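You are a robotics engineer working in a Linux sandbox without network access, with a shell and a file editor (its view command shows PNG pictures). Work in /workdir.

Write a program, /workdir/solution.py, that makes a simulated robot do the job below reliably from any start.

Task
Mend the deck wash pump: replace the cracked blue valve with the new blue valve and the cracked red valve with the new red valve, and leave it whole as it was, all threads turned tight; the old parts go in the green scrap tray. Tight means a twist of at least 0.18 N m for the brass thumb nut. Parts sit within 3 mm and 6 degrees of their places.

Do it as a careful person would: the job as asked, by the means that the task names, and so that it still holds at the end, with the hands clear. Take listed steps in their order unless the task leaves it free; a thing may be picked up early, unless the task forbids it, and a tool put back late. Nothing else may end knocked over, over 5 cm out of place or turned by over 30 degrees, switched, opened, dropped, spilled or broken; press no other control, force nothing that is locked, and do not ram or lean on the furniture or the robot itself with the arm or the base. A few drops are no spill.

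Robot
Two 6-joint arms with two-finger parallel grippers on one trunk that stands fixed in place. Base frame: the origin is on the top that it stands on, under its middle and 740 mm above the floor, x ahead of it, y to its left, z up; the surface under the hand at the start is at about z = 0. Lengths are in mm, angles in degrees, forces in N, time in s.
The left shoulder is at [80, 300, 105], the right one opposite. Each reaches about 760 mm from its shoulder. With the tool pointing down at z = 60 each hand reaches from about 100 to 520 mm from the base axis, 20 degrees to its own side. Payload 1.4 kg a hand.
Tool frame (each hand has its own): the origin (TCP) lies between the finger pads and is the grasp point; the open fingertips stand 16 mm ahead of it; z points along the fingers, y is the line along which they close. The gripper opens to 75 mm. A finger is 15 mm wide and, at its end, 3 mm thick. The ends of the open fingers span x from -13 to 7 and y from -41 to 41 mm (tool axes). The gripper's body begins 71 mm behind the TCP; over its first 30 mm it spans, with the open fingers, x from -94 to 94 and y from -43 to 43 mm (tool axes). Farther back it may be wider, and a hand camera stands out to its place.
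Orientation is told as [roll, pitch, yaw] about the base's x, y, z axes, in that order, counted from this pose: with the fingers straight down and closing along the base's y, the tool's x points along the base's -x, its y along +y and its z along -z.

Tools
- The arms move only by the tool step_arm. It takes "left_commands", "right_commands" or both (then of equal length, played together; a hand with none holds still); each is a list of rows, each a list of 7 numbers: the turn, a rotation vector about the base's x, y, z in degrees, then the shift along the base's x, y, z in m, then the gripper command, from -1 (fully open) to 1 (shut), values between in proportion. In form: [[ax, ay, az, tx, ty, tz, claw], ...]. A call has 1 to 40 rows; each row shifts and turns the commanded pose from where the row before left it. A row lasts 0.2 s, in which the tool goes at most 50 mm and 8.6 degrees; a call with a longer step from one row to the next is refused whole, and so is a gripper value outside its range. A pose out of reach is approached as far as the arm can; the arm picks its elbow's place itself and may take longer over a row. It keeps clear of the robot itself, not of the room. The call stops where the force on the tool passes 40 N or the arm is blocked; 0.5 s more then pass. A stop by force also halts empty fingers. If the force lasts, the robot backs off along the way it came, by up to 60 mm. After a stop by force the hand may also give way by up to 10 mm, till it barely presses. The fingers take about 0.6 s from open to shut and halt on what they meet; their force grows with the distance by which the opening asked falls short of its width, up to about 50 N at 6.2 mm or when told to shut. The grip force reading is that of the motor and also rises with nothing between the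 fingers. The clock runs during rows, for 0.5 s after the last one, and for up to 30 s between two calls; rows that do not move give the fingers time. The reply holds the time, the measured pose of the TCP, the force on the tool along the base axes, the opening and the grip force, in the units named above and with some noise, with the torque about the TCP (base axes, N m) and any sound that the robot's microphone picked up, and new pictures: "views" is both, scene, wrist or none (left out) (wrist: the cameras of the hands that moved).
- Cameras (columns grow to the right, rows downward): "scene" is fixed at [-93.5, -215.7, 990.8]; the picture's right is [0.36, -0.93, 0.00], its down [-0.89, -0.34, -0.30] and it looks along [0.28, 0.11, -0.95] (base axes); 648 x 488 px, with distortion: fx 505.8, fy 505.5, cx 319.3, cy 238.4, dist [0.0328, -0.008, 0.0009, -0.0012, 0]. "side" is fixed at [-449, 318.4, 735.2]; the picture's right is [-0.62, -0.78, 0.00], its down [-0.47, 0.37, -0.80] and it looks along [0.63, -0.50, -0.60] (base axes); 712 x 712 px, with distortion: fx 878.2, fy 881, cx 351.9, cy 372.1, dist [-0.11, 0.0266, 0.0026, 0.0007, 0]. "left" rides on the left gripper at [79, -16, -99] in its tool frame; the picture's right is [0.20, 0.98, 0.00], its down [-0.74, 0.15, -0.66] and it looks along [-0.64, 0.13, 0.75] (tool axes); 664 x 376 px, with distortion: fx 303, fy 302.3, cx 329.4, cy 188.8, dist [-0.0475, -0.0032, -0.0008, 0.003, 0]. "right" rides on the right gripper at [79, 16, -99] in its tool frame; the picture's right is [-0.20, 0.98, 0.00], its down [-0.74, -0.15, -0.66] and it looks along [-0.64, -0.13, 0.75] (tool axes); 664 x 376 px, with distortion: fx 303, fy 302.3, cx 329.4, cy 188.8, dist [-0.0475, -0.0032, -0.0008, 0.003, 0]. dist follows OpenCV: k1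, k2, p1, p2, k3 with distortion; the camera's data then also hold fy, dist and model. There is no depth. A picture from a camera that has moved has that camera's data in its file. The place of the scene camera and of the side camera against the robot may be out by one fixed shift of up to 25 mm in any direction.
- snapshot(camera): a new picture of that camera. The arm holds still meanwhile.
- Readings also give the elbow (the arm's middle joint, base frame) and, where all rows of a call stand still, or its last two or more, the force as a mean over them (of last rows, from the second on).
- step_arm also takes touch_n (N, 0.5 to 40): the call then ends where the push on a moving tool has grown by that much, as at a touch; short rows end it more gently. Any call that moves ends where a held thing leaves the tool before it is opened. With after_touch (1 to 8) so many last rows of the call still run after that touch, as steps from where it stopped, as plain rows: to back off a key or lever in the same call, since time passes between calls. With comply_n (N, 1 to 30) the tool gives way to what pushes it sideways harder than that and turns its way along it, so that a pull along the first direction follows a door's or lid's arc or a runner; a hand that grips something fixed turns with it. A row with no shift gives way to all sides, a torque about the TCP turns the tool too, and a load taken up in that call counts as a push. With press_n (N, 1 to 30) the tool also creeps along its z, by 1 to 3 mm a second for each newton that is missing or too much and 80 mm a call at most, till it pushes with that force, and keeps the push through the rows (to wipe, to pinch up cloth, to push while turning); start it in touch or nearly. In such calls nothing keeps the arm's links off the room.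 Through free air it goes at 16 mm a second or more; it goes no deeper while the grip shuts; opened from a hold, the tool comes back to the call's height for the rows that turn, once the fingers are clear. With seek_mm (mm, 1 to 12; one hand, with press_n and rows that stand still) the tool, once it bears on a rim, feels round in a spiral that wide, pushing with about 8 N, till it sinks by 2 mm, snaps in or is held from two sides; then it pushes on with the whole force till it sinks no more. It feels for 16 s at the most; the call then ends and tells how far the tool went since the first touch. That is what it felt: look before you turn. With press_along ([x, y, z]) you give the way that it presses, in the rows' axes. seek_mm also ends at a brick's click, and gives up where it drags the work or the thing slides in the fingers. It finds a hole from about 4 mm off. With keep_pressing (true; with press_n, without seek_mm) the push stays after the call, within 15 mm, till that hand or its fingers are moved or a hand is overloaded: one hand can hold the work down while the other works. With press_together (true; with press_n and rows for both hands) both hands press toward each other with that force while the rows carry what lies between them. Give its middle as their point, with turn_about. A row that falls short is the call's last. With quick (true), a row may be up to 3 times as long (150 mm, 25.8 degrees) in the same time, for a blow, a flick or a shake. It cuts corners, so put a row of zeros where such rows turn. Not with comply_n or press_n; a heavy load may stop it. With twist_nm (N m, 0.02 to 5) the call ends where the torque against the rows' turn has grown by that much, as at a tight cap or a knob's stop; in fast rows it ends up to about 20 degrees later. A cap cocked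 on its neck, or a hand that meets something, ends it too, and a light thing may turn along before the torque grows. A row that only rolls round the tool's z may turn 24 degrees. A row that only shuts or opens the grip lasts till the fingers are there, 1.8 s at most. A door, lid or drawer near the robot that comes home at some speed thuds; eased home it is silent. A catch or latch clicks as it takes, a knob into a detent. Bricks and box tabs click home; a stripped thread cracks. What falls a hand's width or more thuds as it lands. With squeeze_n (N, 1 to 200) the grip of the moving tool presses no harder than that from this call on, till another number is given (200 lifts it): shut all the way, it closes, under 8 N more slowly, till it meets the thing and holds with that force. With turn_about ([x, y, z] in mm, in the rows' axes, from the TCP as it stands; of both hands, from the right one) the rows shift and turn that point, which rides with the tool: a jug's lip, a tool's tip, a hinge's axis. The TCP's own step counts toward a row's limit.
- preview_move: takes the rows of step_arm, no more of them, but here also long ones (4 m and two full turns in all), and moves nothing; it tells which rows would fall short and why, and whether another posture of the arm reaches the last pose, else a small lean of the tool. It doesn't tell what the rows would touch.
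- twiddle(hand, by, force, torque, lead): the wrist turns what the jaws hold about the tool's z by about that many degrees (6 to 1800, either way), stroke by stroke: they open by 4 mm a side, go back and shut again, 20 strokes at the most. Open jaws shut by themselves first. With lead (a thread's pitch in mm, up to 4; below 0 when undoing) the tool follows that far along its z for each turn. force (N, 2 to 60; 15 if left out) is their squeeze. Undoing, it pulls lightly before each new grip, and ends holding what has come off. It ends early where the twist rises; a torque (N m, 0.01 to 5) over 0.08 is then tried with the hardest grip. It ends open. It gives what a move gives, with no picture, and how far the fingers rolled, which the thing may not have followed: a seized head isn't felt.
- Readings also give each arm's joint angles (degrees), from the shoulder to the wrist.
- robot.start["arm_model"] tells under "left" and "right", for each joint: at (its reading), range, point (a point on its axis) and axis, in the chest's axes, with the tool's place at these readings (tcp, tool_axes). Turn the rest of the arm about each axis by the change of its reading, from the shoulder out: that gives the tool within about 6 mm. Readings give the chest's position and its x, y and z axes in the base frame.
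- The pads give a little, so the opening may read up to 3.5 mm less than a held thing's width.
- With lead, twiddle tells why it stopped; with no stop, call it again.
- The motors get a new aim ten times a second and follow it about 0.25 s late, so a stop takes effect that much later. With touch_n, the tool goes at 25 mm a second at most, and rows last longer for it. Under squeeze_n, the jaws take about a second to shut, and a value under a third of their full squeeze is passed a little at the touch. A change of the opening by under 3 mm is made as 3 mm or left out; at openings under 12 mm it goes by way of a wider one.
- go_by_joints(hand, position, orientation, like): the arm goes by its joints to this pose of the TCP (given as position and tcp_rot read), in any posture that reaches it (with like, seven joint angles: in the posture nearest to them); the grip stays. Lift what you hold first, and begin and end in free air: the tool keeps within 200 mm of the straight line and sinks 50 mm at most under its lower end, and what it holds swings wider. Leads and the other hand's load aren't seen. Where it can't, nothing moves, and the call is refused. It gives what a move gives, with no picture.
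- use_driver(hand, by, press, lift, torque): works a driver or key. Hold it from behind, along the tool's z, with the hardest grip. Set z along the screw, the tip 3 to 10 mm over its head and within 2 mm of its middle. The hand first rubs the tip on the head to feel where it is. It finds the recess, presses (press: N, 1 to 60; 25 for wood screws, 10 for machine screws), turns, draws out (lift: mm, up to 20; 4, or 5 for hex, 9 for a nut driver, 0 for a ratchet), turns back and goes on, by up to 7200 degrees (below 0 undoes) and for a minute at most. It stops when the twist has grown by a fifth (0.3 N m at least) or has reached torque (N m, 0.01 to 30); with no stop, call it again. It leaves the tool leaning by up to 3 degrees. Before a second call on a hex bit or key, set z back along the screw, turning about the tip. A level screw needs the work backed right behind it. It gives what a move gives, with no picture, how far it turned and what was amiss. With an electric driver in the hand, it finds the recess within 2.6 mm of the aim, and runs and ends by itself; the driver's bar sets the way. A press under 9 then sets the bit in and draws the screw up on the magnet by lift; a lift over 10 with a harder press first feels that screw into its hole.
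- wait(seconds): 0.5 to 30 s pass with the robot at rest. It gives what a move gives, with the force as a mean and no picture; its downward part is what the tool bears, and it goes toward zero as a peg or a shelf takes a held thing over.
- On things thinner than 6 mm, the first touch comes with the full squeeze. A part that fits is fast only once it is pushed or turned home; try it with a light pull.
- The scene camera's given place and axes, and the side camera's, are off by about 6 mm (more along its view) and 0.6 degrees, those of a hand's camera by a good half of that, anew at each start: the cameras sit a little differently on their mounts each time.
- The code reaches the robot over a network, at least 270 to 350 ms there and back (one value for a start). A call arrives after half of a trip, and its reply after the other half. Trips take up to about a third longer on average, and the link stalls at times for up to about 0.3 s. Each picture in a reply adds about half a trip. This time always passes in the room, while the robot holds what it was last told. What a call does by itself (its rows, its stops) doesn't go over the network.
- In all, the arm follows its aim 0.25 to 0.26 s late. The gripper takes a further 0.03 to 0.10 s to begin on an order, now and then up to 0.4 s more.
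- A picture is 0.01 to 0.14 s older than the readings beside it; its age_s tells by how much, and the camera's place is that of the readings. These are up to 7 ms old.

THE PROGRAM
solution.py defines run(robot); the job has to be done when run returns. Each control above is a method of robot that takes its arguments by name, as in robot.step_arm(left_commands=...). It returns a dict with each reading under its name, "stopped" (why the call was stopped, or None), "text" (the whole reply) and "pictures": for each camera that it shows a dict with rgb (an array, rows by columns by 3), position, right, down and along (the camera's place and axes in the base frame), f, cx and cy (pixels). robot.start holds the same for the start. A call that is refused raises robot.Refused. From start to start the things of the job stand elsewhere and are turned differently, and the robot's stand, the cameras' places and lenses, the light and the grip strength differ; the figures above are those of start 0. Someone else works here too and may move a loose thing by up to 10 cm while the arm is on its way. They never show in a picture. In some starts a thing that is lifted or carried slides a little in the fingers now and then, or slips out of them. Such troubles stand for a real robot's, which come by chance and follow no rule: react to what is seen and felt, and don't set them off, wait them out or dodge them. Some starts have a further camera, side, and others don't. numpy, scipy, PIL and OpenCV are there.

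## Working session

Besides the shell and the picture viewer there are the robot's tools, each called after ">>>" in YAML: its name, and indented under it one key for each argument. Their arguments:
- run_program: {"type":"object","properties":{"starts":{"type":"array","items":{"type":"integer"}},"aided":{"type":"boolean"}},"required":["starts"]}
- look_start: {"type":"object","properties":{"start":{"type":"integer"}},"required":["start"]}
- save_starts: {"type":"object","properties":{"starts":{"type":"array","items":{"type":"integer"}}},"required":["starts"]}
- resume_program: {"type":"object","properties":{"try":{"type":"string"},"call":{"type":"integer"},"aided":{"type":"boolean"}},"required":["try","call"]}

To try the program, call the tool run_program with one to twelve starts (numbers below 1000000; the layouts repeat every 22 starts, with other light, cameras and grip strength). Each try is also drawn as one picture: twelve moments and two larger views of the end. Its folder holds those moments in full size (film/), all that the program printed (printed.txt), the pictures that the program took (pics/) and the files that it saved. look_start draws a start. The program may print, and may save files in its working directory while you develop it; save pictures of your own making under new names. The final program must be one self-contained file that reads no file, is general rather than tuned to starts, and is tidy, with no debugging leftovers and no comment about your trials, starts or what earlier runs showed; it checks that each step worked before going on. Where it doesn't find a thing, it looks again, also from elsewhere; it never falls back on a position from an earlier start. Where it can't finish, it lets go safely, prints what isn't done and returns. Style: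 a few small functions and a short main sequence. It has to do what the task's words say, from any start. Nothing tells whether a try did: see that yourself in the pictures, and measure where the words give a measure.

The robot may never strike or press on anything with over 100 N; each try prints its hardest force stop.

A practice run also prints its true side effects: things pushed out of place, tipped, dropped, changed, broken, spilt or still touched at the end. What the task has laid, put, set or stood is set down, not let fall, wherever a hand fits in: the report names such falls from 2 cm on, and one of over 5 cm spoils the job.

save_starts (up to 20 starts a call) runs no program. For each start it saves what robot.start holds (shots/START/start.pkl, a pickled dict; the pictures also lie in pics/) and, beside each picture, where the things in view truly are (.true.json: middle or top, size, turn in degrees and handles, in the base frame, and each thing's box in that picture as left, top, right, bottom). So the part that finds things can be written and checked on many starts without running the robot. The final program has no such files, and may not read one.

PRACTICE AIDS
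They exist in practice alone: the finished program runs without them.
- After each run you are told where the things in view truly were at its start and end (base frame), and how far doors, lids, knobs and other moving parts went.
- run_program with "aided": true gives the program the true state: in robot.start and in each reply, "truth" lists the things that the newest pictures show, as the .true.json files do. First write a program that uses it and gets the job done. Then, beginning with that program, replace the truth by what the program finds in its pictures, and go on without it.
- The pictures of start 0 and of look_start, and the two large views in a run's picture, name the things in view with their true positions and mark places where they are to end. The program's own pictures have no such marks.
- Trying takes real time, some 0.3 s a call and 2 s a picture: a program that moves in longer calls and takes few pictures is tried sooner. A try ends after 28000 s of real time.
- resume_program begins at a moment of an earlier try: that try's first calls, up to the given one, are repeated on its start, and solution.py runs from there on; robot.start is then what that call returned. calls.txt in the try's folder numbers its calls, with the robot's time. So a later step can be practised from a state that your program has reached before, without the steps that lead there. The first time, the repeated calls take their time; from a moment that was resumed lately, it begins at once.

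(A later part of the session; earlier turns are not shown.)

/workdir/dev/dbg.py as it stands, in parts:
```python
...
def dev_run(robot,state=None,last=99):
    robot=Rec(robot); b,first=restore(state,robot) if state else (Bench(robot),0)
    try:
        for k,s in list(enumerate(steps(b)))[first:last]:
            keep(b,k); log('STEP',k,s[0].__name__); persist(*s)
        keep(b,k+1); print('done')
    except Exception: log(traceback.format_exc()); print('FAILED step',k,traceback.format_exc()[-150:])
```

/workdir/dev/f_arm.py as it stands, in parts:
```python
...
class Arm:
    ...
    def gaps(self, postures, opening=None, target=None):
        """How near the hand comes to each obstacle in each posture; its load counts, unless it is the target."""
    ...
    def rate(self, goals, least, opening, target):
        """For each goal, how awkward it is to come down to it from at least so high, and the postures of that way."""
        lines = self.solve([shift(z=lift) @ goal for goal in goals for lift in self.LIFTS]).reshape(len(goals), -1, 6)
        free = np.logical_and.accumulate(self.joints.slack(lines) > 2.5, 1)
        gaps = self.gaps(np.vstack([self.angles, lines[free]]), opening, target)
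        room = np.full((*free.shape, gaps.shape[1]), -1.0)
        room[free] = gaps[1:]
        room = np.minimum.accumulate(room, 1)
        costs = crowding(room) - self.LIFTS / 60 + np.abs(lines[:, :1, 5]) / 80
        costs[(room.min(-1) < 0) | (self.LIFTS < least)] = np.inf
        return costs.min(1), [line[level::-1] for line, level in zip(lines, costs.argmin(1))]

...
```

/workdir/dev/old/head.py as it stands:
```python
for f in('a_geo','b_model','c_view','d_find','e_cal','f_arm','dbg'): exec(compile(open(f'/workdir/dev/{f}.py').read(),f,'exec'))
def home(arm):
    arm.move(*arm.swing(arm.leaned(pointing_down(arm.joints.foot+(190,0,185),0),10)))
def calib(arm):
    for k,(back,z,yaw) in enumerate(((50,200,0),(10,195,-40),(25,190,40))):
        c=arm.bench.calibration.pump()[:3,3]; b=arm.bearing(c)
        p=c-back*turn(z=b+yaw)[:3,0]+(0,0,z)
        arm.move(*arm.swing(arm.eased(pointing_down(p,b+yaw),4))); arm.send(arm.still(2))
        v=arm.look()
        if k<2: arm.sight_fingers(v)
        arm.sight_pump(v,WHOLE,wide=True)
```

```bash
cd /workdir; cat dev/g_bench.py dev/dbg.py dev/head.py solution.py
```

```text
# ---------------------------------------------------------------- keeping track of the things

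Kind = namedtuple("Kind", "shape bulk height yaws grip width opening squeeze", defaults=(0, 0, 0, 0))
NUT_KIND = Kind(NUT, NUT, NUT_HEIGHT, (0,), grip=18, width=27, opening=42, squeeze=25)
VALVE_KIND = Kind(VALVE, VALVE, 25, (0, -15, 15, 30), grip=27.5, width=12.4, opening=30, squeeze=30)
HEAD_KIND = Kind(HEAD, HEAD, 40, (0,), grip=40.5, width=33, opening=52, squeeze=45)
TRAY_KIND = Kind(TRAY, TRAY_WALLS, 25, range(-90, 90, 12))
TABLE = np.array([(x, y, 0.0) for x in range(-150, 400, 10) for y in range(-520, 520, 10)])


class Thing:
    """A loose thing, with its pose on what carries it: the pump, the tray, a hand, or the table (None)."""

    def __init__(self, name, kind, colour, carrier=None, local=None):
        self.__dict__.update(kind._asdict())
        self.name, self.colour, self.carrier, self.local = name, colour, carrier, local
        self.home, self.last = local, None

    @property
    def pose(self):
        return self.local if self.carrier is None else self.carrier.pose @ self.local

    def put(self, pose, carrier=None):
        self.carrier, self.local = carrier, pose if carrier is None else inv(carrier.pose) @ pose

    def lose(self):
        self.last, self.carrier, self.local = self.pose, None, None
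        return self.name


class Pump:
    name, bulk, carrier = "pump", OPEN_PUMP, None

    def __init__(self, calibration):
        self.calibration = calibration

    @property
    def pose(self):
        return self.calibration.pump()


class Bench:
    """The robot and all that it knows of the things before it."""

    def __init__(self, robot):
        self.robot, self.reply = robot, dict(robot.start)
        chest = np.array(self.reply["chest position"])
        self.calibration = Calibration({s: Joints(self.reply["arm_model"][s], chest) for s in ("right", "left")})
        self.right, self.left = self.arms = Arm(self, "right"), Arm(self, "left")
        self.pump, self.tray = Pump(self.calibration), Thing("scrap tray", TRAY_KIND, "green")
        self.head = Thing("pump head", HEAD_KIND, "grey", self.pump, shift(z=BODY_TOP))
        self.nuts = [Thing("thumb nut", NUT_KIND, "brass", self.pump, shift(x, 0, HEAD_TOP)) for x in ENDS]
        self.old = [Thing(f"cracked {colour} valve", VALVE_KIND, colour, self.pump, shift(x, 0, SEAT_FLOOR))
                    for colour, x in (("blue", -SEAT_X), ("red", SEAT_X))]
        self.new = [Thing(f"new {valve.colour} valve", VALVE_KIND, valve.colour) for valve in self.old]
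        self.things = [self.tray, self.head, *self.nuts, *self.old, *self.new]
        self.bare = np.zeros(len(TABLE), bool)

    def call(self, tool, **arguments):
        reply = getattr(self.robot, tool)(**arguments)
        self.reply.update(reply)
        return reply

    def scenery(self, *but):
        """The solids and poses of all things whose place is known."""
        return [(thing.bulk, thing.pose) for thing in (self.pump, *self.things) if thing not in but and thing.pose is not None]

    def pump_as_it_stands(self):
        """The pump's shape, and the things that are part of it."""
        if self.head.carrier is not self.pump:
            return OPEN_PUMP, []
        if all(nut.carrier is self.pump and nut.local[2, 3] < HEAD_TOP + 0.5 for nut in self.nuts):
            return WHOLE_PUMP, [self.head, *self.nuts, *self.old, *self.new]
        return CLOSED_PUMP, [self.head]


# ---------------------------------------------------------------- looking

def aim(arm, view):
    view.camera = arm.bench.calibration.camera(arm.side, arm.angles, view.told)
    view.blockers = [(fingers(round(arm.reading("grip_width"))), arm.pose), (POLE, np.eye(4))]
    return view


def snapshot(arm):
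    return aim(arm, View(arm.bench.call("snapshot", camera=arm.side)["pictures"][arm.side]))


def sight_fingers(arm, view):
    """Learn from the open fingers how the camera sits on the hand."""
    calibration, (shape, tool) = arm.bench.calibration, view.blockers.pop(0)
    fit = search(view, shape, [tool], spread(0.3, 0.3, 0.3, 3, 3, 3), 22, tries=1)
    if fit.share > 0.45:
        calibration.add(lambda values: inv(view.told @ from_twist(calibration.errors(arm.side, values)[9:])) @ arm.told,
                        inv(view.camera) @ fit.pose, inv(fit.information) + spread(0.2, 0.2, 0.2, 0.4, 0.2, 0.4))
    DEBUG(view, f"fingers {fit.share:.2f}")
    aim(arm, view)


def sight_pump(arm, view, wide=False):
    """The pump's fit in this picture, which also refines the calibration; None if it isn't seen."""
    def predict(values):
        return inv(calibration.camera(arm.side, arm.angles, view.told, values)) @ calibration.pump(values)

    bench, calibration = arm.bench, arm.bench.calibration
    shape, parts = bench.pump_as_it_stands()
    others, (covariance, play) = bench.scenery(bench.pump, *parts), calibration.expect(predict, arm.pose)
    if wide:
        fit = hunt(view, shape, bench.pump.pose, covariance, others)
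    else:
        fit = search(view, shape, [bench.pump.pose], 2 * covariance + spread(0, 0, 0.3, 1, 1, 0), 8, others)
    DEBUG(view, f"pump {arm.side} {fit.share:.2f} {fit.amount:.0f} {to_twist(inv(arm.pose) @ bench.pump.pose @ inv(fit.pose) @ arm.pose)}", (shape, fit.pose), *others)
    if fit.share < (0.4 if wide else 0.28) or fit.amount < 35:
        return None
    seen = inv(view.camera) @ fit.pose
    calibration.add(predict, seen, inv(fit.information + 1e-4 * np.eye(6)) + play)
    aim(arm, view)
    return view.camera @ seen


def fit_thing(view, thing, guesses, covariance, doubt, others):
    """The thing's fit within about so many millimetres of the guesses; None unless its edges and its colour agree."""
    radius = int(doubt * view.lens[0, 0] / norm(guesses[0][:3, 3] - view.camera[:3, 3])) + 2
    fit = search(view, thing.shape, guesses, covariance, radius, others)
    inside = apply(fit.pose, thing.shape.skin * 0.75 + thing.height / 8 * UP)
    inside = inside[view.sees(inside, others)]
    coloured = view.sample(view.mask(thing.colour) | (view.smooth[..., :2].min(2) > 240), inside).mean() if len(inside) > 8 else 0
    DEBUG(view, f"{thing.name} {fit.share:.2f} {fit.amount:.0f} col {coloured:.2f} d {to_twist(inv(guesses[0]) @ fit.pose)}", (thing.shape, fit.pose), *others, thing=thing, pose=fit.pose)
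    return fit if fit.share > 0.3 and fit.amount > 8 and coloured > 0.35 else None


def upright(pose):
    return shift(*pose[:3, 3]) @ turn(z=heading(pose[:, 0]))


def sight(arm, view, thing, doubt=8):
    """Whether the thing is seen about where it was thought to stand; its pose is brought up to date."""
    guesses = [thing.pose @ turn(z=yaw) for yaw in thing.yaws if abs(yaw) <= 30]
    level = 0.3 if thing.carrier is arm.bench.pump or thing.shape in (TRAY, HEAD) else 2
    yaw = 0.1 if thing.shape is NUT else 8 if thing.shape is VALVE else 3
    fit = fit_thing(view, thing, guesses, spread(0.5, 0.5, yaw, doubt, doubt, level), doubt, arm.bench.scenery(thing))
    if fit:
        thing.put(upright(fit.pose), thing.carrier)
    return fit is not None


def sight_load(arm, view):
    """Bring up to date how the load lies between the fingers."""
    thing = arm.load
    axes = np.kron(np.eye(2), thing.local[:3, :3])
    yaw = 0.1 if thing.shape is NUT else 8 if thing.shape is VALVE else 3
    covariance = axes.T @ spread(1, 3, yaw, 2, 0.5, 1.5) @ axes
    fit = fit_thing(view, thing, [thing.pose @ turn(z=yaw) for yaw in thing.yaws], covariance, 4, arm.bench.scenery(thing))
    if fit:
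        thing.put(fit.pose, arm)
    return fit is not None


def discover(arm, view, thing):
    """Whether the thing is seen anywhere on the table in this picture."""
    others, size = arm.bench.scenery(thing), np.ptp(thing.shape.skin[:, :2], axis=0).prod()
    fits = []
    for place, area in view.blobs(thing.colour, thing.height / 2):
        if 0.1 * size < area < 3 * size and norm(TABLE - place, axis=1).min() < 25 and view.sees(place[None], others, 3)[0]:
            guesses = [shift(*place[:2]) @ turn(z=yaw) for yaw in thing.yaws]
            fits.append(fit_thing(view, thing, guesses, spread(0.2, 0.2, 6, 10, 10, 0.2), np.sqrt(size) / 3, others))
    best = max(filter(None, fits), key=lambda fit: fit.share, default=None)
    if best:
        thing.put(upright(best.pose))
    return best is not None


def scan(arm, weights):
    """Pictures of the table, each from where the most of its weighted places that are still unseen show."""
    arm.grip(OPEN)
    view = snapshot(arm)
    mount, scenery = inv(arm.pose) @ view.camera, arm.bench.scenery() + [(POLE, np.eye(4))]
    postures = np.array([arm.TUCKED + (bearing, *stretch, 0, roll) for bearing in range(-90, 151, 20)
                         for stretch in ((0, 0, 0), (18, -14, 0)) for roll in (-95, -50, 0, 50, 95)])
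    postures = postures[arm.gaps(postures).min(1) > 15]
    shown = []
    for tool in arm.joints.bent(postures, arm.errors):
        view.camera, view.blockers = tool @ mount, []
        near = (weights > 0) & (norm(TABLE - view.camera[:3, 3], axis=1) < 400) & view.sees(TABLE, border=30)
        near[near] = view.sees(TABLE[near], [(fingers(OPEN), tool), *scenery], 5)
        shown.append(near)
    shown, weights = np.array(shown), weights.copy()
    for _ in range(12):
        best = np.argmax(shown @ weights - 1e-3 * norm(postures - arm.angles, axis=1))
        if arm.travel(postures[best]):
            view = snapshot(arm)
            note_bare_table(arm.bench, view)
            yield view
            weights[shown[best]] *= 0.1
        shown[best] = False


def note_bare_table(bench, view):
    """Mark which places show nothing but the table's own colour."""
    seen = view.sees(TABLE, bench.scenery(), 3) & (norm(TABLE - view.camera[:3, 3], axis=1) < 430)
    if seen.sum() > 100:
        hues = view.sample(view.hues, TABLE[seen])
        wood = np.median(hues[hues[:, 1] >= np.percentile(hues[:, 1], 40)], 0)
        bench.bare[seen] = (np.abs(hues[:, 0] - wood[0]) < 0.14) & (np.abs(hues[:, 1] - 1.2 * wood[1]) < 0.7 * wood[1])
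        DEBUG(view, f"bare {wood}", marks=(TABLE[seen], bench.bare[seen]))


def find(arm, things):
    """Look over the table until these things are found."""
    near = (things[0].last if things[0].last is not None else arm.bench.pump.pose)[:3, 3]
    weights = np.exp(-norm(TABLE - near, axis=1) / 150) * (norm(TABLE - arm.joints.foot, axis=1) < 330)
    for view in scan(arm, weights):
        things = [thing for thing in things if not discover(arm, view, thing)]
        if not things:
            return
    raise Trouble(f"the {things[0].name} is nowhere to be seen")


def free_spot(arm, radius):
    """A place in easy reach with bare table all round it."""
    bench, reach = arm.bench, norm(TABLE - arm.joints.foot, axis=1)
    costs = np.abs(reach - 245) * 3 + norm(TABLE - bench.pump.pose[:3, 3], axis=1)
    spots = [k for k in np.argsort(costs) if 205 < reach[k] < 300 and TABLE[k, 0] > 100]
    views = scan(arm, ((reach > 130) & (reach < 370) & (TABLE[:, 0] > 100)) * 1.0)
    while True:
        taken = np.any([np.min(shape.gaps(apply(inv(pose), TABLE[:, None] + UP * 10)), 0) < 10 for shape, pose in bench.scenery()], 0)
        for spot in TABLE[spots]:
            disc = norm(TABLE - spot - (spot - arm.joints.foot) / 12, axis=1) < radius
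            if bench.bare[disc].mean() > 0.96 and not taken[disc].any():
                return spot
        if next(views, None) is None:
            raise Trouble("there is no free place on the table")


def get_bearings(bench):
    """Find the pump from afar, then learn from close by how each arm and its camera are truly set."""
    for bearing in (0, -50, 50):
        for arm in bench.arms:
            arm.send(arm.rows(np.linspace(arm.angles, arm.TUCKED + np.eye(6)[0] * bearing, 8)[1:], 35) + arm.still())
            arm.rebase()
        cameras = [camera for camera in ("scene", "side") if camera in bench.robot.start["pictures"]]
        fit = max((find_pump(View(bench.call("snapshot", camera=camera)["pictures"][camera])) for camera in cameras), key=Fit.merit)
        if fit.share > 0.3:
            break
    else:
        raise Trouble("the pump is nowhere to be seen")
    bench.calibration.move_pump(fit.pose, 18)
    for arm in reversed(bench.arms):
        calibrate(arm)
        arm.tuck()


def calibrate(arm):
    sightings = 0
    for back, height, roll in [(40, 205, 0), (15, 195, -45), (25, 195, 45)] * 3:
        middle = arm.bench.pump.pose[:3, 3]
        yaw = arm.bearing(middle) + roll
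        outward = turn(z=yaw)[:3, 0]
        if arm.travel(arm.solve([arm.eased(pointing_down(middle - back * outward + height * UP, yaw), 4)])[0]):
            view = snapshot(arm)
            sight_fingers(arm, view)
            sightings += sight_pump(arm, view, wide=sightings < 2) is not None
        if sightings == 3:
            return
    raise Trouble(f"the {arm.side} hand's camera does not make out the pump")


import sys; sys.path.insert(0,'/workdir/dev')
import lib,pickle,os,time,traceback
np.set_printoptions(precision=2,suppress=True,linewidth=200)
LOG=open('out.txt','w',buffering=1); NCALL=[0]; NPIC=[0]; T0=time.time(); TRUTH=[None]
def log(*a): print(*a,file=LOG)
class Rec:
    def __init__(s,robot): s.r=robot; s.start=robot.start; s.Refused=robot.Refused; s.f=open('log.pkl','wb'); s.put('start',{},robot.start)
    def put(s,n,k,r): pickle.dump((n,k,r),s.f); s.f.flush()
    def __getattr__(s,n):
        def f(**k):
            r=getattr(s.r,n)(**k); s.put(n,k,r); NCALL[0]+=1
            if r.get('truth') and n=='snapshot': TRUTH[0]=r['truth']
            h=k.get('hand') or ('left' if 'left_commands' in k else 'right'); o={a:b for a,b in k.items() if 'commands' not in a and a!='hand'}
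            if n=='preview_move':
                if 'short' in r['text']: log(f"  #{NCALL[0]} preview {len(k[h+'_commands'])}",r['text'][22:150])
            elif n!='snapshot' and h+'_position' in r: log(f"  #{NCALL[0]} {n[:4]} {h[0]} {len(k.get(h+'_commands',[]))} {o or ''} t{r['time_s']} p{r[h+'_position']} F{r[h+'_ft_force']} Mz {r[h+'_wrist_torque'][2]} w{r[h+'_grip_width']}",lib.extra(r).replace('the force on the tool changed by as much as was asked; the commanded pose now lies on the row\'s line, as far along as the tool got','TOUCH')[:330])
            return r
        return f
def DEBUG(view,text,*items,thing=None,pose=None,marks=None):
    if thing is not None and TRUTH[0]:
        c=apply(pose,(0,0,thing.height/2)); t=[t for t in TRUTH[0] if thing.name in t['name'] and 'centre' in t]
        if t: t=min(t,key=lambda t:norm(t['centre']-c)); text+=f" true {t['centre']} y{t['yaw']:.0f} t{t['tilt']} err {(c-t['centre']).round(1)}"
    NPIC[0]+=1; log(f'[d{NPIC[0]:03d} #{NCALL[0]}]',text); os.makedirs('dbg',exist_ok=True); s=2
    im=cv2.resize((255*(view.rgb/255.)**.75).astype(np.uint8),None,fx=s,fy=s,interpolation=cv2.INTER_CUBIC)
    dot=lambda u,v,c,r=10: cv2.circle(im,(int(round(((u+.5)*s-.5)*16)),int(round(((v+.5)*s-.5)*16))),r,c,-1,cv2.LINE_AA,4)
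    for k,(sh,po) in enumerate(items[:1]):
        for u,v in view.contour(sh,po,items[1:])[1]: dot(u,v,(0,255,0))
    if marks:
        for (u,v),ok in zip(view.project(marks[0]),marks[1]): dot(u,v,(0,200,0) if ok else (255,0,0),30)
    cv2.imwrite(f'dbg/d{NPIC[0]:03d}.jpg',im[...,::-1],[cv2.IMWRITE_JPEG_QUALITY,85])
def keep(b,k):
    C={id(None):None,id(b.pump):'pump',id(b.tray):'tray',id(b.left):'left',id(b.right):'right'}
    pickle.dump(dict(step=k,call=NCALL[0],time=b.reply['time_s'],cal=(b.calibration.values,b.calibration.covariance),model=b.reply['arm_model'],arms=[(a.opening,a.goal) for a in b.arms],bare=b.bare,
        things=[(C[id(t.carrier)],t.local,t.last) for t in b.things]),open(f'state{k}.pkl','wb')); log('KEEP',k,'at call',NCALL[0],'t',b.reply['time_s'],'real',round(time.time()-T0),'cpu',round(time.process_time()))
def restore(path,robot):
    d=pickle.load(open(path,'rb')); robot.start['arm_model']=d['model']; b=Bench(robot); b.calibration.values,b.calibration.covariance=d['cal']; b.bare=d['bare']
    for a,(o,g) in zip(b.arms,d['arms']): a.opening,a.goal=o,g
    for t,(c,l,la) in zip(b.things,d['things']): t.carrier,t.local,t.last=c and getattr(b,c),l,la
    return b,d['step']
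def dev_run(robot,state=None,last=99):
    robot=Rec(robot); b,first=restore(state,robot) if state else (Bench(robot),0)
    try:
        for k,s in list(enumerate(steps(b)))[first:last]:
            keep(b,k); log('STEP',k,s[0].__name__); persist(*s)
        keep(b,k+1); print('done')
    except Exception: log(traceback.format_exc()); print('FAILED step',k,traceback.format_exc()[-150:])
for f in('a_geo','b_model','c_view','d_find','e_cal','f_arm','g_bench','h_job','dbg'): exec(compile(open(f'/workdir/dev/{f}.py').read(),f,'exec'))
exec(open('/workdir/dev/head.py').read())
def run(robot):
    dev_run(robot,last=7)
```

```bash
cd /workdir; cat dev/c_view.py dev/d_find.py dev/e_cal.py dev/t_smoke.py dev/lib.py
```

```text
# ---------------------------------------------------------------- pictures

class View:
    """An undistorted picture with its camera's pose and the things known to stand in the way."""

    def __init__(self, picture):
        self.lens = np.array([[picture["f"], 0, picture["cx"]],
                              [0, picture.get("fy", picture["f"]), picture["cy"]], [0, 0, 1]], float)
        self.size = picture["rgb"].shape[1::-1]
        maps = cv2.initUndistortRectifyMap(self.lens, np.array(picture.get("dist", np.zeros(5)), float), None,
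                                           self.lens, self.size, cv2.CV_32FC1)
        self.rgb = cv2.remap(np.ascontiguousarray(picture["rgb"]), *maps, cv2.INTER_CUBIC, borderMode=cv2.BORDER_REPLICATE)
        self.smooth = cv2.GaussianBlur(self.rgb.astype(np.float32), (0, 0), 0.6)
        self.hues = -np.diff(np.log(cv2.GaussianBlur(self.smooth, (0, 0), 0.6) + 6), axis=2)
        axes = Rotation.from_matrix(np.c_[picture["right"], picture["down"], picture["along"]]).as_matrix()
        self.told = self.camera = pose_of(picture["position"], axes)
        self.blockers = []

    def project(self, points):
        local = apply(inv(self.camera), points)
        return (local / np.maximum(local[..., 2:], 1e-3)) @ self.lens[:2].T

    def at_height(self, pixel, z):
        ray = self.camera[:3, :3] @ inv(self.lens) @ np.r_[pixel, 1]
        return self.camera[:3, 3] + ray * (z - self.camera[2, 3]) / min(ray[2], -1e-3)

    def mask(self, colour):
        """Where the picture has this colour."""
        warm, yellow = self.hues.transpose(2, 0, 1)
        return {"red": (warm > 0.48) & (yellow < 0.1 + 0.4 * warm) & (yellow > -0.2),
                "blue": (warm < -0.12) & (yellow < -0.22) & (warm + yellow < -0.45),
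                "green": (warm < -0.07) & (yellow > 0.03) & (self.smooth[..., 1] > 30),
                "grey": (np.abs(warm) < 0.13) & (np.abs(yellow) < 0.16),
                "brass": (warm > -0.1) & (warm < 0.5) & (yellow > 0.62)}[colour]

    def sample(self, image, points):
        columns, rows = np.round(self.project(points)).astype(int).T
        return image[rows, columns]

    def blobs(self, colour, z):
        """The patches of this colour as (place at the height z, area in square mm), largest first."""
        _, _, stats, middles = cv2.connectedComponentsWithStats(self.mask(colour).astype(np.uint8))
        found = []
        for area, middle in zip(stats[1:, 4], middles[1:]):
            place = self.at_height(middle, z)
            if area >= 5:
                found.append((place, area * (apply(inv(self.camera), place)[2] / self.lens[0, 0]) ** 2))
        return sorted(found, key=lambda blob: -blob[1])

    def sees(self, points, others=(), margin=-0.3, border=4):
        """Which points lie in the picture and are hidden neither by the blockers nor by the others."""
        pixels = self.project(points)
        seen = np.all((pixels > border) & (pixels < np.array(self.size) - 1 - border), 1)
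        for things, grow in ((others, margin), (self.blockers, 1.2)):
            for shape, pose in things:
                back = inv(pose)
                seen[seen] = ~shape.hides(apply(back, points[seen]), apply(back, self.camera[:3, 3]), grow)
        return seen

    def contour(self, shape, pose, others):
        """The shape's visible edge points (in its own frame), their pixels, normals and weights."""
        points, steps = shape.outline(apply(inv(pose), self.camera[:3, 3]))
        seen = self.sees(apply(pose, points), [(shape, pose), *others])
        points, steps = points[seen], steps[seen]
        pixels = self.project(apply(pose, points))
        along = self.project(apply(pose, points + steps)) - pixels
        length = norm(along, axis=1) + 1e-9
        return points, pixels, along[:, ::-1] * (1, -1) / length[:, None], np.minimum(length / 4, 1.5)

    def nearest_edges(self, pixels, normals, reach):
        """How far along each normal the likeliest edge lies, and how clear (0 to 1) it is."""
        steps = np.arange(-reach - 1.5, reach + 1.6, 0.5)
        line = pixels[:, None] + normals[:, None] * steps[:, None]
        side = normals[:, None, ::-1] * (1, -1)
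        left, middle, right = (cv2.remap(self.smooth, (line + k * side).astype(np.float32), None, cv2.INTER_LINEAR,
                                         borderMode=cv2.BORDER_REPLICATE) for k in (-1, 0, 1))
        profile = (left + middle + right) / 3
        across = norm(profile[:, 2:] - profile[:, :-2], axis=2)
        along = norm(right - left, axis=2)[:, 2:-2] / 2
        before, here, after = across[:, :-2], across[:, 1:-1], across[:, 2:]
        clear = np.maximum(here - along, 0) / (4 + 0.04 * profile[:, 2:-2].mean(2))
        clear = np.where((here >= before) & (here > after), clear ** 2 / (1 + clear ** 2), 0)
        best = np.arange(len(pixels)), np.argmax(clear * here ** 0.3 * np.exp(-(steps[2:-2] / reach) ** 2), 1)
        fraction = (before - after)[best] / np.minimum((before - 2 * here + after)[best], -1e-6) / 2
        return steps[2:-2][best[1]] + 0.5 * np.clip(fraction, -1, 1), clear[best]

    @functools.lru_cache(4)
    def direction_maps(self, slack):
        """For eight directions, how clear an edge that faces that way is within the slack of each pixel."""
        soft = cv2.GaussianBlur(self.smooth, (0, 0), 0.7)
        dx, dy = (cv2.Sobel(soft, -1, *order) / 8 for order in ((1, 0), (0, 1)))
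        xx, yy, xy = (dx * dx).sum(2), (dy * dy).sum(2), (dx * dy).sum(2)
        angle, power = np.arctan2(2 * xy, xx - yy) / 2, (xx + yy) / (4 + 0.04 * soft.mean(2)) ** 2
        maps = [(power / (1 + power) * np.cos(angle - k * np.pi / 8) ** 8).astype(np.float32) for k in range(8)]
        near = [cv2.dilate(m, np.ones((2 * slack + 1,) * 2)) for m in maps]
        return [cv2.GaussianBlur(m, (0, 0), 0.4 * slack) - 0.7 * cv2.blur(m, (10 * slack + 5,) * 2) for m in near]


class Fit:
    """A shape's pose found in a picture, the information in it, and the share and amount of edge that agrees."""

    def __init__(self, pose, information=np.zeros((6, 6)), share=0.0, amount=0.0):
        self.pose, self.information, self.share, self.amount = pose, information, share, amount

    def merit(self):
        return self.share * self.amount


def refine(view, shape, guess, covariance, others=(), reaches=(5, 3, 2, 1.5), start=None):
    """Pull the shape's edges onto the picture's, held to the guess by its covariance (a twist in its own frame)."""
    pose, prior = guess if start is None else start, inv(covariance)
    for reach in reaches:
        points, pixels, normals, length = view.contour(shape, pose, others)
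        if len(points) < 8:
            return Fit(guess)
        offsets, clear = view.nearest_edges(pixels, normals, reach)
        targets = pixels + normals * offsets[:, None]
        for _ in range(3):
            relative = inv(view.camera) @ pose
            local = apply(relative, points)
            flat = local[:, :2] / local[:, 2:]
            errors = ((targets - flat * view.lens.diagonal()[:2] - view.lens[:2, 2]) * normals).sum(1)
            pull = normals * view.lens.diagonal()[:2] / local[:, 2:]
            pull = np.c_[pull, -(pull * flat).sum(1)] @ relative[:3, :3]
            slope = np.c_[np.radians(np.cross(points, pull)), pull]
            agree = clear / (1 + (errors / (0.5 * reach)) ** 2) ** 2
            weighted = slope.T * agree * length / (0.6 * reach) ** 2
            information = weighted @ slope
            step = np.linalg.solve(information + prior, weighted @ errors - prior @ to_twist(inv(guess) @ pose))
            pose = pose @ from_twist(step)
    amount = (agree * length).sum()
    return Fit(pose, information, amount / length.sum(), amount)


def search(view, shape, guesses, covariance, radius, others=(), slack=2, tries=4):
    """Slide each guess's outline over the picture by up to the radius (px), and refine the best matches."""
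    pad = radius + 5
    maps = [np.pad(m, pad) for m in view.direction_maps(slack)]
    found = []
    for guess in guesses:
        _, pixels, normals, length = view.contour(shape, guess, others)
        if len(pixels) < 8:
            continue
        picks = np.searchsorted(np.cumsum(length), (np.arange(120) + 0.5) / 120 * length.sum())
        bins = np.round(np.arctan2(normals[picks, 1], normals[picks, 0]) * 8 / np.pi).astype(int) % 8
        score = sum(maps[b][v:v + 2 * radius + 1:slack, u:u + 2 * radius + 1:slack]
                    for b, (u, v) in zip(bins, np.round(pixels[picks]).astype(int) + 5))
        row, column = np.unravel_index(score.argmax(), score.shape)
        found.append((score.max(), guess, pixels.mean(0), np.array([column, row]) * slack - radius))
    fits = []
    for _, guess, middle, slide in sorted(found, key=lambda f: -f[0])[:tries]:
        start = slid(view, guess, covariance, middle, slide)
        fits.append(refine(view, shape, start, covariance, others, (2 * slack + 2, 4, 3, 2, 1.5)))
    return max(fits, key=Fit.merit, default=Fit(guesses[0]))


def slid(view, pose, covariance, middle, slide):
    """The likeliest change of the pose that moves its picture, round the middle pixel, by the slide."""
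    depth = apply(inv(view.camera), pose[:3, 3])[2]
    pixels = middle + 25 * np.array([(1, 0), (-1, 0), (0, 1), (0, -1)])
    points = apply(inv(pose) @ view.camera, np.c_[pixels, np.ones(4)] @ inv(view.lens).T * depth)

    def misfit(twist):
        moved = view.project(apply(pose @ from_twist(twist), points))
        return np.r_[(moved - pixels - slide).ravel(), np.linalg.solve(np.linalg.cholesky(covariance), twist)]

    return pose @ from_twist(least_squares(misfit, np.zeros(6), max_nfev=6).x)


def hunt(view, shape, guess, covariance, others=()):
    """The best fit when the guess may be far off, by ever narrower rounds of random guesses."""
    best, random = Fit(guess), np.random.default_rng(0)
    for scale, radius, slack, count, tries in ((1.3, 100, 4, 100, 8), (0.7, 40, 3, 30, 4), (0.4, 12, 2, 20, 3)):
        twists = random.multivariate_normal(np.zeros(6), covariance * scale ** 2, count)
        guesses = [best.pose] + [best.pose @ from_twist(twist) for twist in twists]
        best = max(best, search(view, shape, guesses, covariance, radius, others, slack, tries), key=Fit.merit)
    return best


def find_pump(view):
    """The whole pump's fit in a distant picture, tried at each likely pair of hose ports or of nuts."""
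    def spots(colour, z):
        return [place for place, area in view.blobs(colour, z) if 60 < area < 1200 and norm(place[:2]) < 450]

    pairs = [(a, b, PORT_Y) for a in spots("red", PORT_Z) for b in spots("blue", PORT_Z) if abs(norm(a - b) - 2 * PORT_X) < 12]
    nuts = spots("brass", HEAD_TOP + 12)
    pairs += [(a, b, 0) for a in nuts for b in nuts if abs(norm(a - b) - 2 * STUD_X) < 12]
    guesses = [shift(*(a + b)[:2] / 2) @ turn(z=heading(a - b) + flip) @ shift(y=-y) for a, b, y in pairs
               for flip in ((0, 180) if y else (0,))]
    guesses = [g @ turn(z=yaw) for g in guesses for yaw in (-5, 0, 5)] or [np.eye(4)]
    return search(view, WHOLE_PUMP, guesses, spread(0.3, 0.3, 5, 15, 15, 1), 12, slack=1, tries=6)


# ---------------------------------------------------------------- where the hands truly are

class Joints:
    """An arm's kinematics in the base frame."""

    def __init__(self, model, chest):
        self.used = [i for i, axis in enumerate(model["axis"]) if any(axis)]
        self.at, self.range, axes, points = (np.array(model[key], float)[self.used] for key in ("at", "range", "axis", "point"))
        axes, self.points = axes / norm(axes, axis=1, keepdims=True), points + chest
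        self.foot, self.sense = self.points[0] * (1, 1, 0), axes[0, 2]
        self.tool = pose_of(model["tcp"] + chest, Rotation.from_matrix(np.transpose(model["tool_axes"])).as_matrix())
        self.screws = np.zeros((6, 4, 4))
        self.screws[:, :3, :3], self.screws[:, :3, 3] = np.cross(np.eye(3), axes[:, None]), np.cross(self.points, axes)

    def links(self, angles):
        """How each link has moved from where the model tells it."""
        turns = np.radians(angles - self.at)[..., None, None]
        moves = np.eye(4) + np.sin(turns) * self.screws + (1 - np.cos(turns)) * (self.screws @ self.screws)
        return list(itertools.accumulate(np.moveaxis(moves, -3, 0), np.matmul))

    def forward(self, angles):
        return self.links(angles)[-1] @ self.tool

    def bent(self, angles, errors):
        """The tool's true pose at these readings, given six joint offsets and the sag of three joints."""
        reach = (norm(self.forward(angles)[..., :2, 3] - self.foot[:2], axis=-1) - 280) / 100
        lean = (180 - angles[..., 1:4].sum(-1)) / 20
        true = angles + errors[:6]
        true[..., 1:4] += np.stack([reach, reach, lean], -1) * errors[6:9]
        return self.forward(true)

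    def correction(self, angles, errors):
        return self.bent(angles, errors) @ inv(self.forward(angles))

    def solve(self, poses, errors):
        """The readings at which the tool truly has these poses, elbow up; far out of range where there are none."""
        poses = np.asarray(poses)
        bearing = heading((poses @ (-44, 0, -166, 1))[:, :3].T - self.foot[:, None])
        angles = np.tile([0.0, 0, 115, 65, 90, 0], (len(poses), 1))
        angles[:, 0], angles[:, 5] = self.sense * bearing, self.sense * wrap(bearing - heading(-poses[:, :, 0].T))
        nudges, back = np.vstack([np.zeros(6), np.eye(6) * 0.01]), inv(poses)[:, None]
        busy = np.arange(len(poses))
        for _ in range(14):
            misses = to_twist(back[busy] @ self.bent(angles[busy, None] + nudges, errors))
            slope = (misses[:, 1:] - misses[:, :1]) / 0.01
            step = np.linalg.solve(slope @ slope.transpose(0, 2, 1) + 1e-6 * np.eye(6), slope @ misses[:, 0, :, None])[..., 0]
            angles[busy] -= step * 30 / np.maximum(np.abs(step).max(1, keepdims=True), 30)
            busy = busy[norm(misses[:, 0], axis=1) > 0.3]
            if not len(busy):
                break
        angles[busy] = 180
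        return angles

    def slack(self, angles):
        """By how many degrees the joints stay inside their ranges."""
        return np.minimum(angles - self.range[:, 0], self.range[:, 1] - angles).min(-1)


class Calibration:
    """A Kalman filter for both arms' joint errors and camera mounts and for the pump's place."""

    MEAN = np.array([0] * 6 + [0.15, 0.1, 0] + [0] * 6, float)
    SIGMA = np.array([2, 0.8, 0.9, 2.5, 2, 3, 0.1, 0.1, 0.1, 0.25, 0.25, 0.25, 3, 3, 3])
    DRIFT = spread(*([0.03] * 6 + [0] * 9) * 2, 0.05, 0.1, 0.1)
    PLAY = spread(0.1, 0.1, 0.12, 0.35, 0.35, 0.3)

    def __init__(self, joints):
        self.joints = joints
        self.values = np.r_[self.MEAN, self.MEAN, 0, 0, 0]
        self.covariance = spread(*self.SIGMA, *self.SIGMA, 0, 0, 0)

    def move_pump(self, pose, doubt):
        """Let the pump stand about here, give or take so many millimetres more."""
        self.values[30:] = heading(pose[:, 0]), *pose[:2, 3]
        self.covariance[30:, 30:] += spread(doubt / 3, doubt, doubt)

    def errors(self, side, values=None):
        return (self.values if values is None else values)[15 * (side == "left"):][:15]

    def pump(self, values=None):
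        yaw, x, y = (self.values if values is None else values)[30:]
        return shift(x, y) @ turn(z=yaw)

    def camera(self, side, angles, told, values=None):
        errors = self.errors(side, values)
        return self.joints[side].correction(angles, errors) @ told @ from_twist(errors[9:])

    def slopes(self, function):
        """A function of the values and its derivatives by them."""
        here = function(self.values)
        return here, np.array([function(self.values + d) - here for d in np.eye(33) * 1e-3]).T / 1e-3

    def expect(self, predict, tool):
        """The covariance of the pump's predicted pose in a camera, and the part of it that is the joints' play."""
        back = inv(predict(self.values))
        _, slope = self.slopes(lambda values: to_twist(back @ predict(values)))
        offset = inv(tool) @ self.pump()
        lever = np.array([to_twist(inv(offset) @ from_twist(d) @ offset) for d in np.eye(6) * 1e-3]).T / 1e-3
        play = lever @ self.PLAY @ lever.T
        return slope @ self.covariance @ slope.T + play, play

    def add(self, predict, seen, noise):
        """Take in a pose seen in a camera, given how the values predict it."""
        before, prior = self.values, self.covariance + self.DRIFT
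        for _ in range(3):
            miss, slope = self.slopes(lambda values: to_twist(inv(seen) @ predict(values)))
            miss = miss + slope @ (before - self.values)
            total = slope @ prior @ slope.T + noise
            gain = prior @ slope.T @ inv(total + noise * max(miss @ inv(total) @ miss / 15 - 1, 0))
            self.values = before - gain @ miss
        self.covariance = prior - gain @ slope @ prior
        self.covariance = (self.covariance + self.covariance.T) / 2


import os,sys; os.makedirs('/tmp/off',exist_ok=True); os.chdir('/tmp/off'); exec(open('/workdir/dev/head.py').read())
import json,glob
DEBUG=lambda *a,**k:None
class F:
    Refused=KeyError
    def __init__(s,st):
        s.start=st; s.r={k:v for k,v in st.items()}; s.J={h:Joints(st['arm_model'][h],np.array(st['chest position'])) for h in('left','right')}
        s.cmd={h:s.J[h].forward(np.array(st[h+'_joint angles'])[s.J[h].used]) for h in s.J}; s.mount={h:inv(s.cmd[h])@View(st['pictures'][h]).told for h in s.J}; s.twists=0
    def preview_move(s,**k):
        R=np.array(list(k.values())[0]); assert len(R)<=40 and norm(R[:,:3],axis=1).sum()<720; return {'text':''}
    def wait(s,**k): return s.r
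    def snapshot(s,camera):
        p=dict(s.start['pictures'][camera])
        if camera in s.J: C=s.cmd[camera]@s.mount[camera]; p.update(position=C[:3,3],right=C[:3,0],down=C[:3,1],along=C[:3,2])
        return {'pictures':{camera:p}}
    def step_arm(s,**k):
        h='left' if 'left_commands' in k else 'right'; T=s.cmd[h].copy(); R=k[h+'_commands']; assert len(R)<=40
        for w in R:
            assert norm(w[3:6])<=.05 and norm(w[:3])<=(25.8 if k.get('quick') else 8.6); T[:3,:3]=turn(*w[:3])[:3,:3]@T[:3,:3]; T[:3,3]+=np.array(w[3:6])*1000
        s.cmd[h]=T; q=s.J[h].solve([T],np.zeros(15))[0]; assert s.J[h].slack(q)>-1,q
        w=(1-R[-1][6])*37.5
        if w<1: w=CUR[1].width
        s.twists+='twist_nm' in k
        s.r.update({h+'_position':T[:3,3].round(1).tolist(),h+'_tcp_rot':Rotation.from_matrix((T@TOOL_DOWN)[:3,:3]).as_euler('xyz',degrees=True),h+'_joint angles':np.insert(q,2,0),h+'_grip_width':w,
            h+'_ft_force':[0,0,-9*(CUR[0].startswith('put_on'))],h+'_wrist_torque':[0,0,.4],'stopped':'asked' if 'twist_nm' in k and s.twists%9==0 else None,'text':'','time_s':round(s.r['time_s']+.2*len(R)+.9,1)})
        return s.r
sight_fingers=lambda *a:None
sight_pump=lambda arm,view,wide=False:arm.bench.pump.pose
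real_fit=fit_thing
def fit_thing(view,thing,guesses,*a): return Fit(guesses[0],share=.6)
def discover(arm,view,thing):
    P=TH.get(thing.name.replace('scrap','green scrap'))
    if view.sees(P[None,:3,3],arm.bench.scenery(thing))[0]: thing.put(P); return True
    return False
def note_bare_table(b,view):
    seen=view.sees(TABLE,b.scenery(),3)&(norm(TABLE-view.camera[:3,3],axis=1)<430); L=apply(inv(TH['pump leaflet']),TABLE[seen])
    b.bare[seen]=~((np.abs(L[:,0])<210)&(L[:,1]>-97))&(TABLE[seen,1]>-470)
CUR=['']
for s in map(int,sys.argv[1:]):
    st=pickle.load(open(f'/workdir/shots/{s}/start.pkl','rb')); TH={}
    for f in glob.glob(f'/workdir/shots/{s}/pics/*.true.json'):
        for t in json.load(open(f))['things']:
            if 'centre' in t: TH[t['name']]=shift(*t['centre'][:2])@turn(z=t['yaw'])
    find_pump=lambda v:Fit(TH['black pump head'],share=1,amount=1)
    B=Bench(Rec(F(st))); t0=time.time(); line=str(s)
    try:
        for k,x in enumerate(steps(B)):
            CUR[:]=x[0].__name__,x[2] if len(x)>2 else None; x[0](*x[1:])
            if 'take_off' in CUR[0]: line+=f' {x[2].pose[:2,3]}'
    except Trouble as e: line+=f' step {k} {CUR[0]} {e}'
    print(line,B.reply['time_s'],f'{time.time()-t0:.0f}s',flush=True)
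import numpy as np, pickle, cv2
from scipy.spatial.transform import Rotation as Rot
np.set_printoptions(precision=2,suppress=True,linewidth=160)
R0=np.diag([-1.,1,-1])
BASE={'left':np.array([60,300.]),'right':np.array([60,-300.])}
def ori(yaw,lean,az=None):
    az=yaw if az is None else az
    return (Rot.from_euler('z',az,degrees=True)*Rot.from_euler('y',-lean,degrees=True)*Rot.from_euler('z',yaw-az,degrees=True)).as_matrix()@R0
def azim(s,p): d=np.array(p[:2])-BASE[s]; return np.degrees(np.arctan2(d[1],d[0]))
class Rec:
    """Records every reply."""
    def __init__(s,robot): s.r=robot; s.start=robot.start; s.Refused=robot.Refused; s.f=open('log.pkl','wb'); s.put('start',{},robot.start)
    def put(s,n,k,r): pickle.dump((n,k,r),s.f); s.f.flush()
    def __getattr__(s,n):
        def f(**k):
            r=getattr(s.r,n)(**k); s.put(n,k,r); return r
        return f
def load(run):
    import glob
    f=open(glob.glob(f'/workdir/runs/{run}*/log.pkl')[0],'rb'); out=[]
    while True:
        try: out.append(pickle.load(f))
        except EOFError: return out
def pose(r,s): return np.array(r[s+'_position']), Rot.from_euler('xyz',r[s+'_tcp_rot'],degrees=True).as_matrix()@R0
def extra(r): return ' | '.join(l for l in r['text'].split('\n') if not l.startswith(('left_','right_','chest','time_s')) and 'allow a turn' not in l)
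class X:
    def __init__(s,robot):
        s.robot=Rec(robot); s.last=robot.start; s.cmd={h:pose(s.last,h) for h in BASE}; s.claw={h:-1 for h in BASE}
    def show(s,h,r,tag=''):
        s.last=r; a,b=pose(r,h); p,R=s.cmd[h]
        print(tag,h,'t',r['time_s'],'at',a,'err',a-p,Rot.from_matrix(b@R.T).as_rotvec(degrees=True).round(1),'q',r[h+'_joint angles'],'F',r[h+'_ft_force'],'M',r[h+'_wrist_torque'],'w',r[h+'_grip_width'],r[h+'_grip_force'],r['stopped'],extra(r))
    def go(s,h,p,R=None,views='none',claw=None,step=30,still=0,**k):
        p0,Ra=s.cmd[h]; p=np.array(p,float); R=Ra if R is None else R
        if claw is not None: s.claw[h]=claw
        rv=Rot.from_matrix(R@Ra.T).as_rotvec(degrees=True)
        n=int(max(1,np.ceil(np.linalg.norm(p-p0)/step),np.ceil(np.linalg.norm(rv)/8)))
        rows=[[*(rv/n),*((p-p0)/n/1000),s.claw[h]]]*n+[[0]*6+[s.claw[h]]]*still
        r=s.robot.step_arm(**{h+'_commands':[[float(x) for x in w] for w in rows]},views=views,**k); s.cmd[h]=(p,R)
        s.show(h,r); return r
    def sync(s,h): s.cmd[h]=pose(s.last,h)
def truth(r,name): return [t for t in r['truth'] if t['name']==name and 'centre' in t]
```

```bash
cd /workdir; python3 - <<'E'
import re
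p='dev/f_arm.py'; s=open(p).read()
s=s.replace("""        room[free] = gaps[1:]
""","""        room[free] = gaps[1:]
        room[..., 0] += 8 * free
""")
open(p,'w').write(s)
E
timeout 200 python3 dev/t_smoke.py 0 2 6; cat > solution.py <<'E'
exec(open('/workdir/dev/head.py').read())
def run(robot):
    dev_run(robot)
E
```

```text
0 [ 310.   -170.03] [280.02 190.03] [309.93 310.01] 637.8 17s
2 [ 299.93 -340.02] [280.02 190.04] [309.97 310.01] 639.7 16s
6 [ 249.96 -150.05] [280.07 199.99] [310.   320.02] 638.8 16s
```

>>> run_program:
  starts: [0,2,6]
  aided: true

```text
start 0: the program ran to its end; ended at 490 s after 247 calls; force stops 0; side effects: none; picture: runs/015_start0/film.png
truly, at the start (base frame, mm): deck wash pump middle [199.0, -50.0, 65.0], turned -107.0 degrees; new blue valve middle [1.0, -126.0, 13.0], turned -89.0 degrees; new red valve middle [63.0, -74.0, 13.0], turned -58.0 degrees; black pump head middle [201.0, -50.0, 120.0], turned -107.0 degrees; brass thumb nut middle [218.0, 5.0, 130.0], turned -107.0 degrees; brass thumb nut middle [184.0, -106.0, 130.0], turned -107.0 degrees; green scrap tray top [241.0, -246.0, 4.0], turned 109.0 degrees; green scrap tray middle [241.0, -246.0, 13.0], turned -71.0 degrees; pump leaflet middle [467.0, -85.0, 133.0], turned -75.0 degrees; brown plug middle [342.0, -523.0, 7.0], turned 0.0 degrees; purple plug middle [256.0, -523.0, 7.0], turned 0.0 degrees; orange plug middle [299.0, -547.0, 7.0], turned 0.0 degrees; grey plug middle [213.0, -547.0, 7.0], turned 0.0 degrees
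truly, at the end (base frame, mm): deck wash pump middle [198.0, -50.0, 65.0], turned -107.0 degrees; new blue valve middle [1.0, -128.0, 13.0], turned -91.0 degrees; new red valve middle [63.0, -74.0, 13.0], turned -58.0 degrees; black pump head middle [276.0, 289.0, 20.0], turned 2.0 degrees; brass thumb nut middle [241.0, 169.0, 8.0], turned 173.0 degrees; brass thumb nut middle [296.0, -132.0, 8.0], turned 119.0 degrees; cracked blue valve middle [238.0, -221.0, 17.0], turned -79.0 degrees; cracked red valve middle [194.0, -73.0, 103.0], turned -107.0 degrees; green scrap tray top [241.0, -246.0, 4.0], turned 109.0 degrees; green scrap tray middle [241.0, -246.0, 13.0], turned -71.0 degrees
FAILED step 8 ", line 293, in mount
  File "h_job", line 35, in pick
  File "h_job", line 57, in close_on
<run_path>.Trouble: the fingers missed the new blue valve

start 2: the program ran to its end; ended at 475 s after 233 calls; force stops 0; side effects: none; picture: runs/015_start2/film.png
truly, at the start (base frame, mm): deck wash pump middle [165.0, -8.0, 65.0], turned -108.0 degrees; new blue valve middle [6.0, -152.0, 13.0], turned -59.0 degrees; new red valve middle [94.0, -155.0, 13.0], turned -72.0 degrees; black pump head middle [168.0, -9.0, 120.0], turned -108.0 degrees; brass thumb nut middle [185.0, 46.0, 130.0], turned -108.0 degrees; brass thumb nut middle [150.0, -64.0, 130.0], turned -108.0 degrees; green scrap tray top [181.0, -183.0, 4.0], turned 90.0 degrees; green scrap tray middle [181.0, -183.0, 13.0], turned -90.0 degrees; pump leaflet middle [402.0, -96.0, 133.0], turned -78.0 degrees; brown plug middle [292.0, -523.0, 7.0], turned 0.0 degrees; purple plug middle [206.0, -523.0, 7.0], turned 0.0 degrees; orange plug middle [249.0, -547.0,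 7.0], turned 0.0 degrees; grey plug middle [163.0, -547.0, 7.0], turned 0.0 degrees
truly, at the end (base frame, mm): deck wash pump middle [165.0, -8.0, 65.0], turned -108.0 degrees; new blue valve middle [6.0, -148.0, 13.0], turned -58.0 degrees; black pump head middle [308.0, 291.0, 20.0], turned 1.0 degrees; brass thumb nut middle [270.0, 169.0, 8.0], turned 160.0 degrees; brass thumb nut middle [303.0, -354.0, 8.0], turned 42.0 degrees; cracked blue valve middle [178.0, -166.0, 17.0], turned 170.0 degrees; cracked red valve middle [161.0, -31.0, 103.0], turned -107.0 degrees; green scrap tray top [181.0, -183.0, 4.0], turned 90.0 degrees; green scrap tray middle [181.0, -183.0, 13.0], turned -90.0 degrees; pump leaflet middle [421.0, -108.0, 133.0], turned -82.0 degrees; purple plug middle [206.0, -523.0, 7.0], turned 0.0 degrees; grey plug middle [163.0, -547.0, 7.0], turned 0.0 degrees
FAILED step 8 ", line 293, in mount
  File "h_job", line 35, in pick
  File "h_job", line 57, in close_on
<run_path>.Trouble: the fingers missed the new blue valve

start 6: the program ran to its end; ended at 477 s after 242 calls; force stops 0; side effects: none; picture: runs/015_start6/film.png
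truly, at the start (base frame, mm): deck wash pump middle [166.0, -16.0, 65.0], turned -96.0 degrees; new blue valve middle [-92.0, -104.0, 13.0], turned -97.0 degrees; new red valve middle [76.0, -133.0, 13.0], turned -97.0 degrees; black pump head middle [168.0, -17.0, 120.0], turned -96.0 degrees; brass thumb nut middle [174.0, 41.0, 130.0], turned -96.0 degrees; brass thumb nut middle [162.0, -74.0, 130.0], turned -96.0 degrees; green scrap tray top [166.0, -237.0, 4.0], turned 91.0 degrees; green scrap tray middle [166.0, -237.0, 13.0], turned -89.0 degrees; brown plug middle [292.0, -523.0, 7.0], turned 0.0 degrees; pump leaflet middle [405.0, -58.0, 133.0], turned -81.0 degrees; purple plug middle [206.0, -523.0, 7.0], turned 0.0 degrees; orange plug middle [249.0, -547.0, 7.0], turned 0.0 degrees
truly, at the end (base frame, mm): deck wash pump middle [166.0, -17.0, 65.0], turned -96.0 degrees; new blue valve middle [-29.0, -114.0, 13.0], turned -92.0 degrees; new red valve middle [76.0, -133.0, 13.0], turned -97.0 degrees; black pump head middle [308.0, 339.0, 20.0], turned 15.0 degrees; brass thumb nut middle [298.0, 209.0, 8.0], turned -176.0 degrees; brass thumb nut middle [306.0, -327.0, 8.0], turned 68.0 degrees; cracked blue valve middle [159.0, -224.0, 17.0], turned -78.0 degrees; cracked red valve middle [166.0, -40.0, 103.0], turned -96.0 degrees; green scrap tray top [166.0, -237.0, 4.0], turned 91.0 degrees; green scrap tray middle [166.0, -237.0, 13.0], turned -89.0 degrees; pump leaflet middle [421.0, -62.0, 133.0], turned -85.0 degrees
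FAILED step 8 ", line 293, in mount
  File "h_job", line 35, in pick
  File "h_job", line 57, in close_on
<run_path>.Trouble: the fingers missed the new blue valve
```

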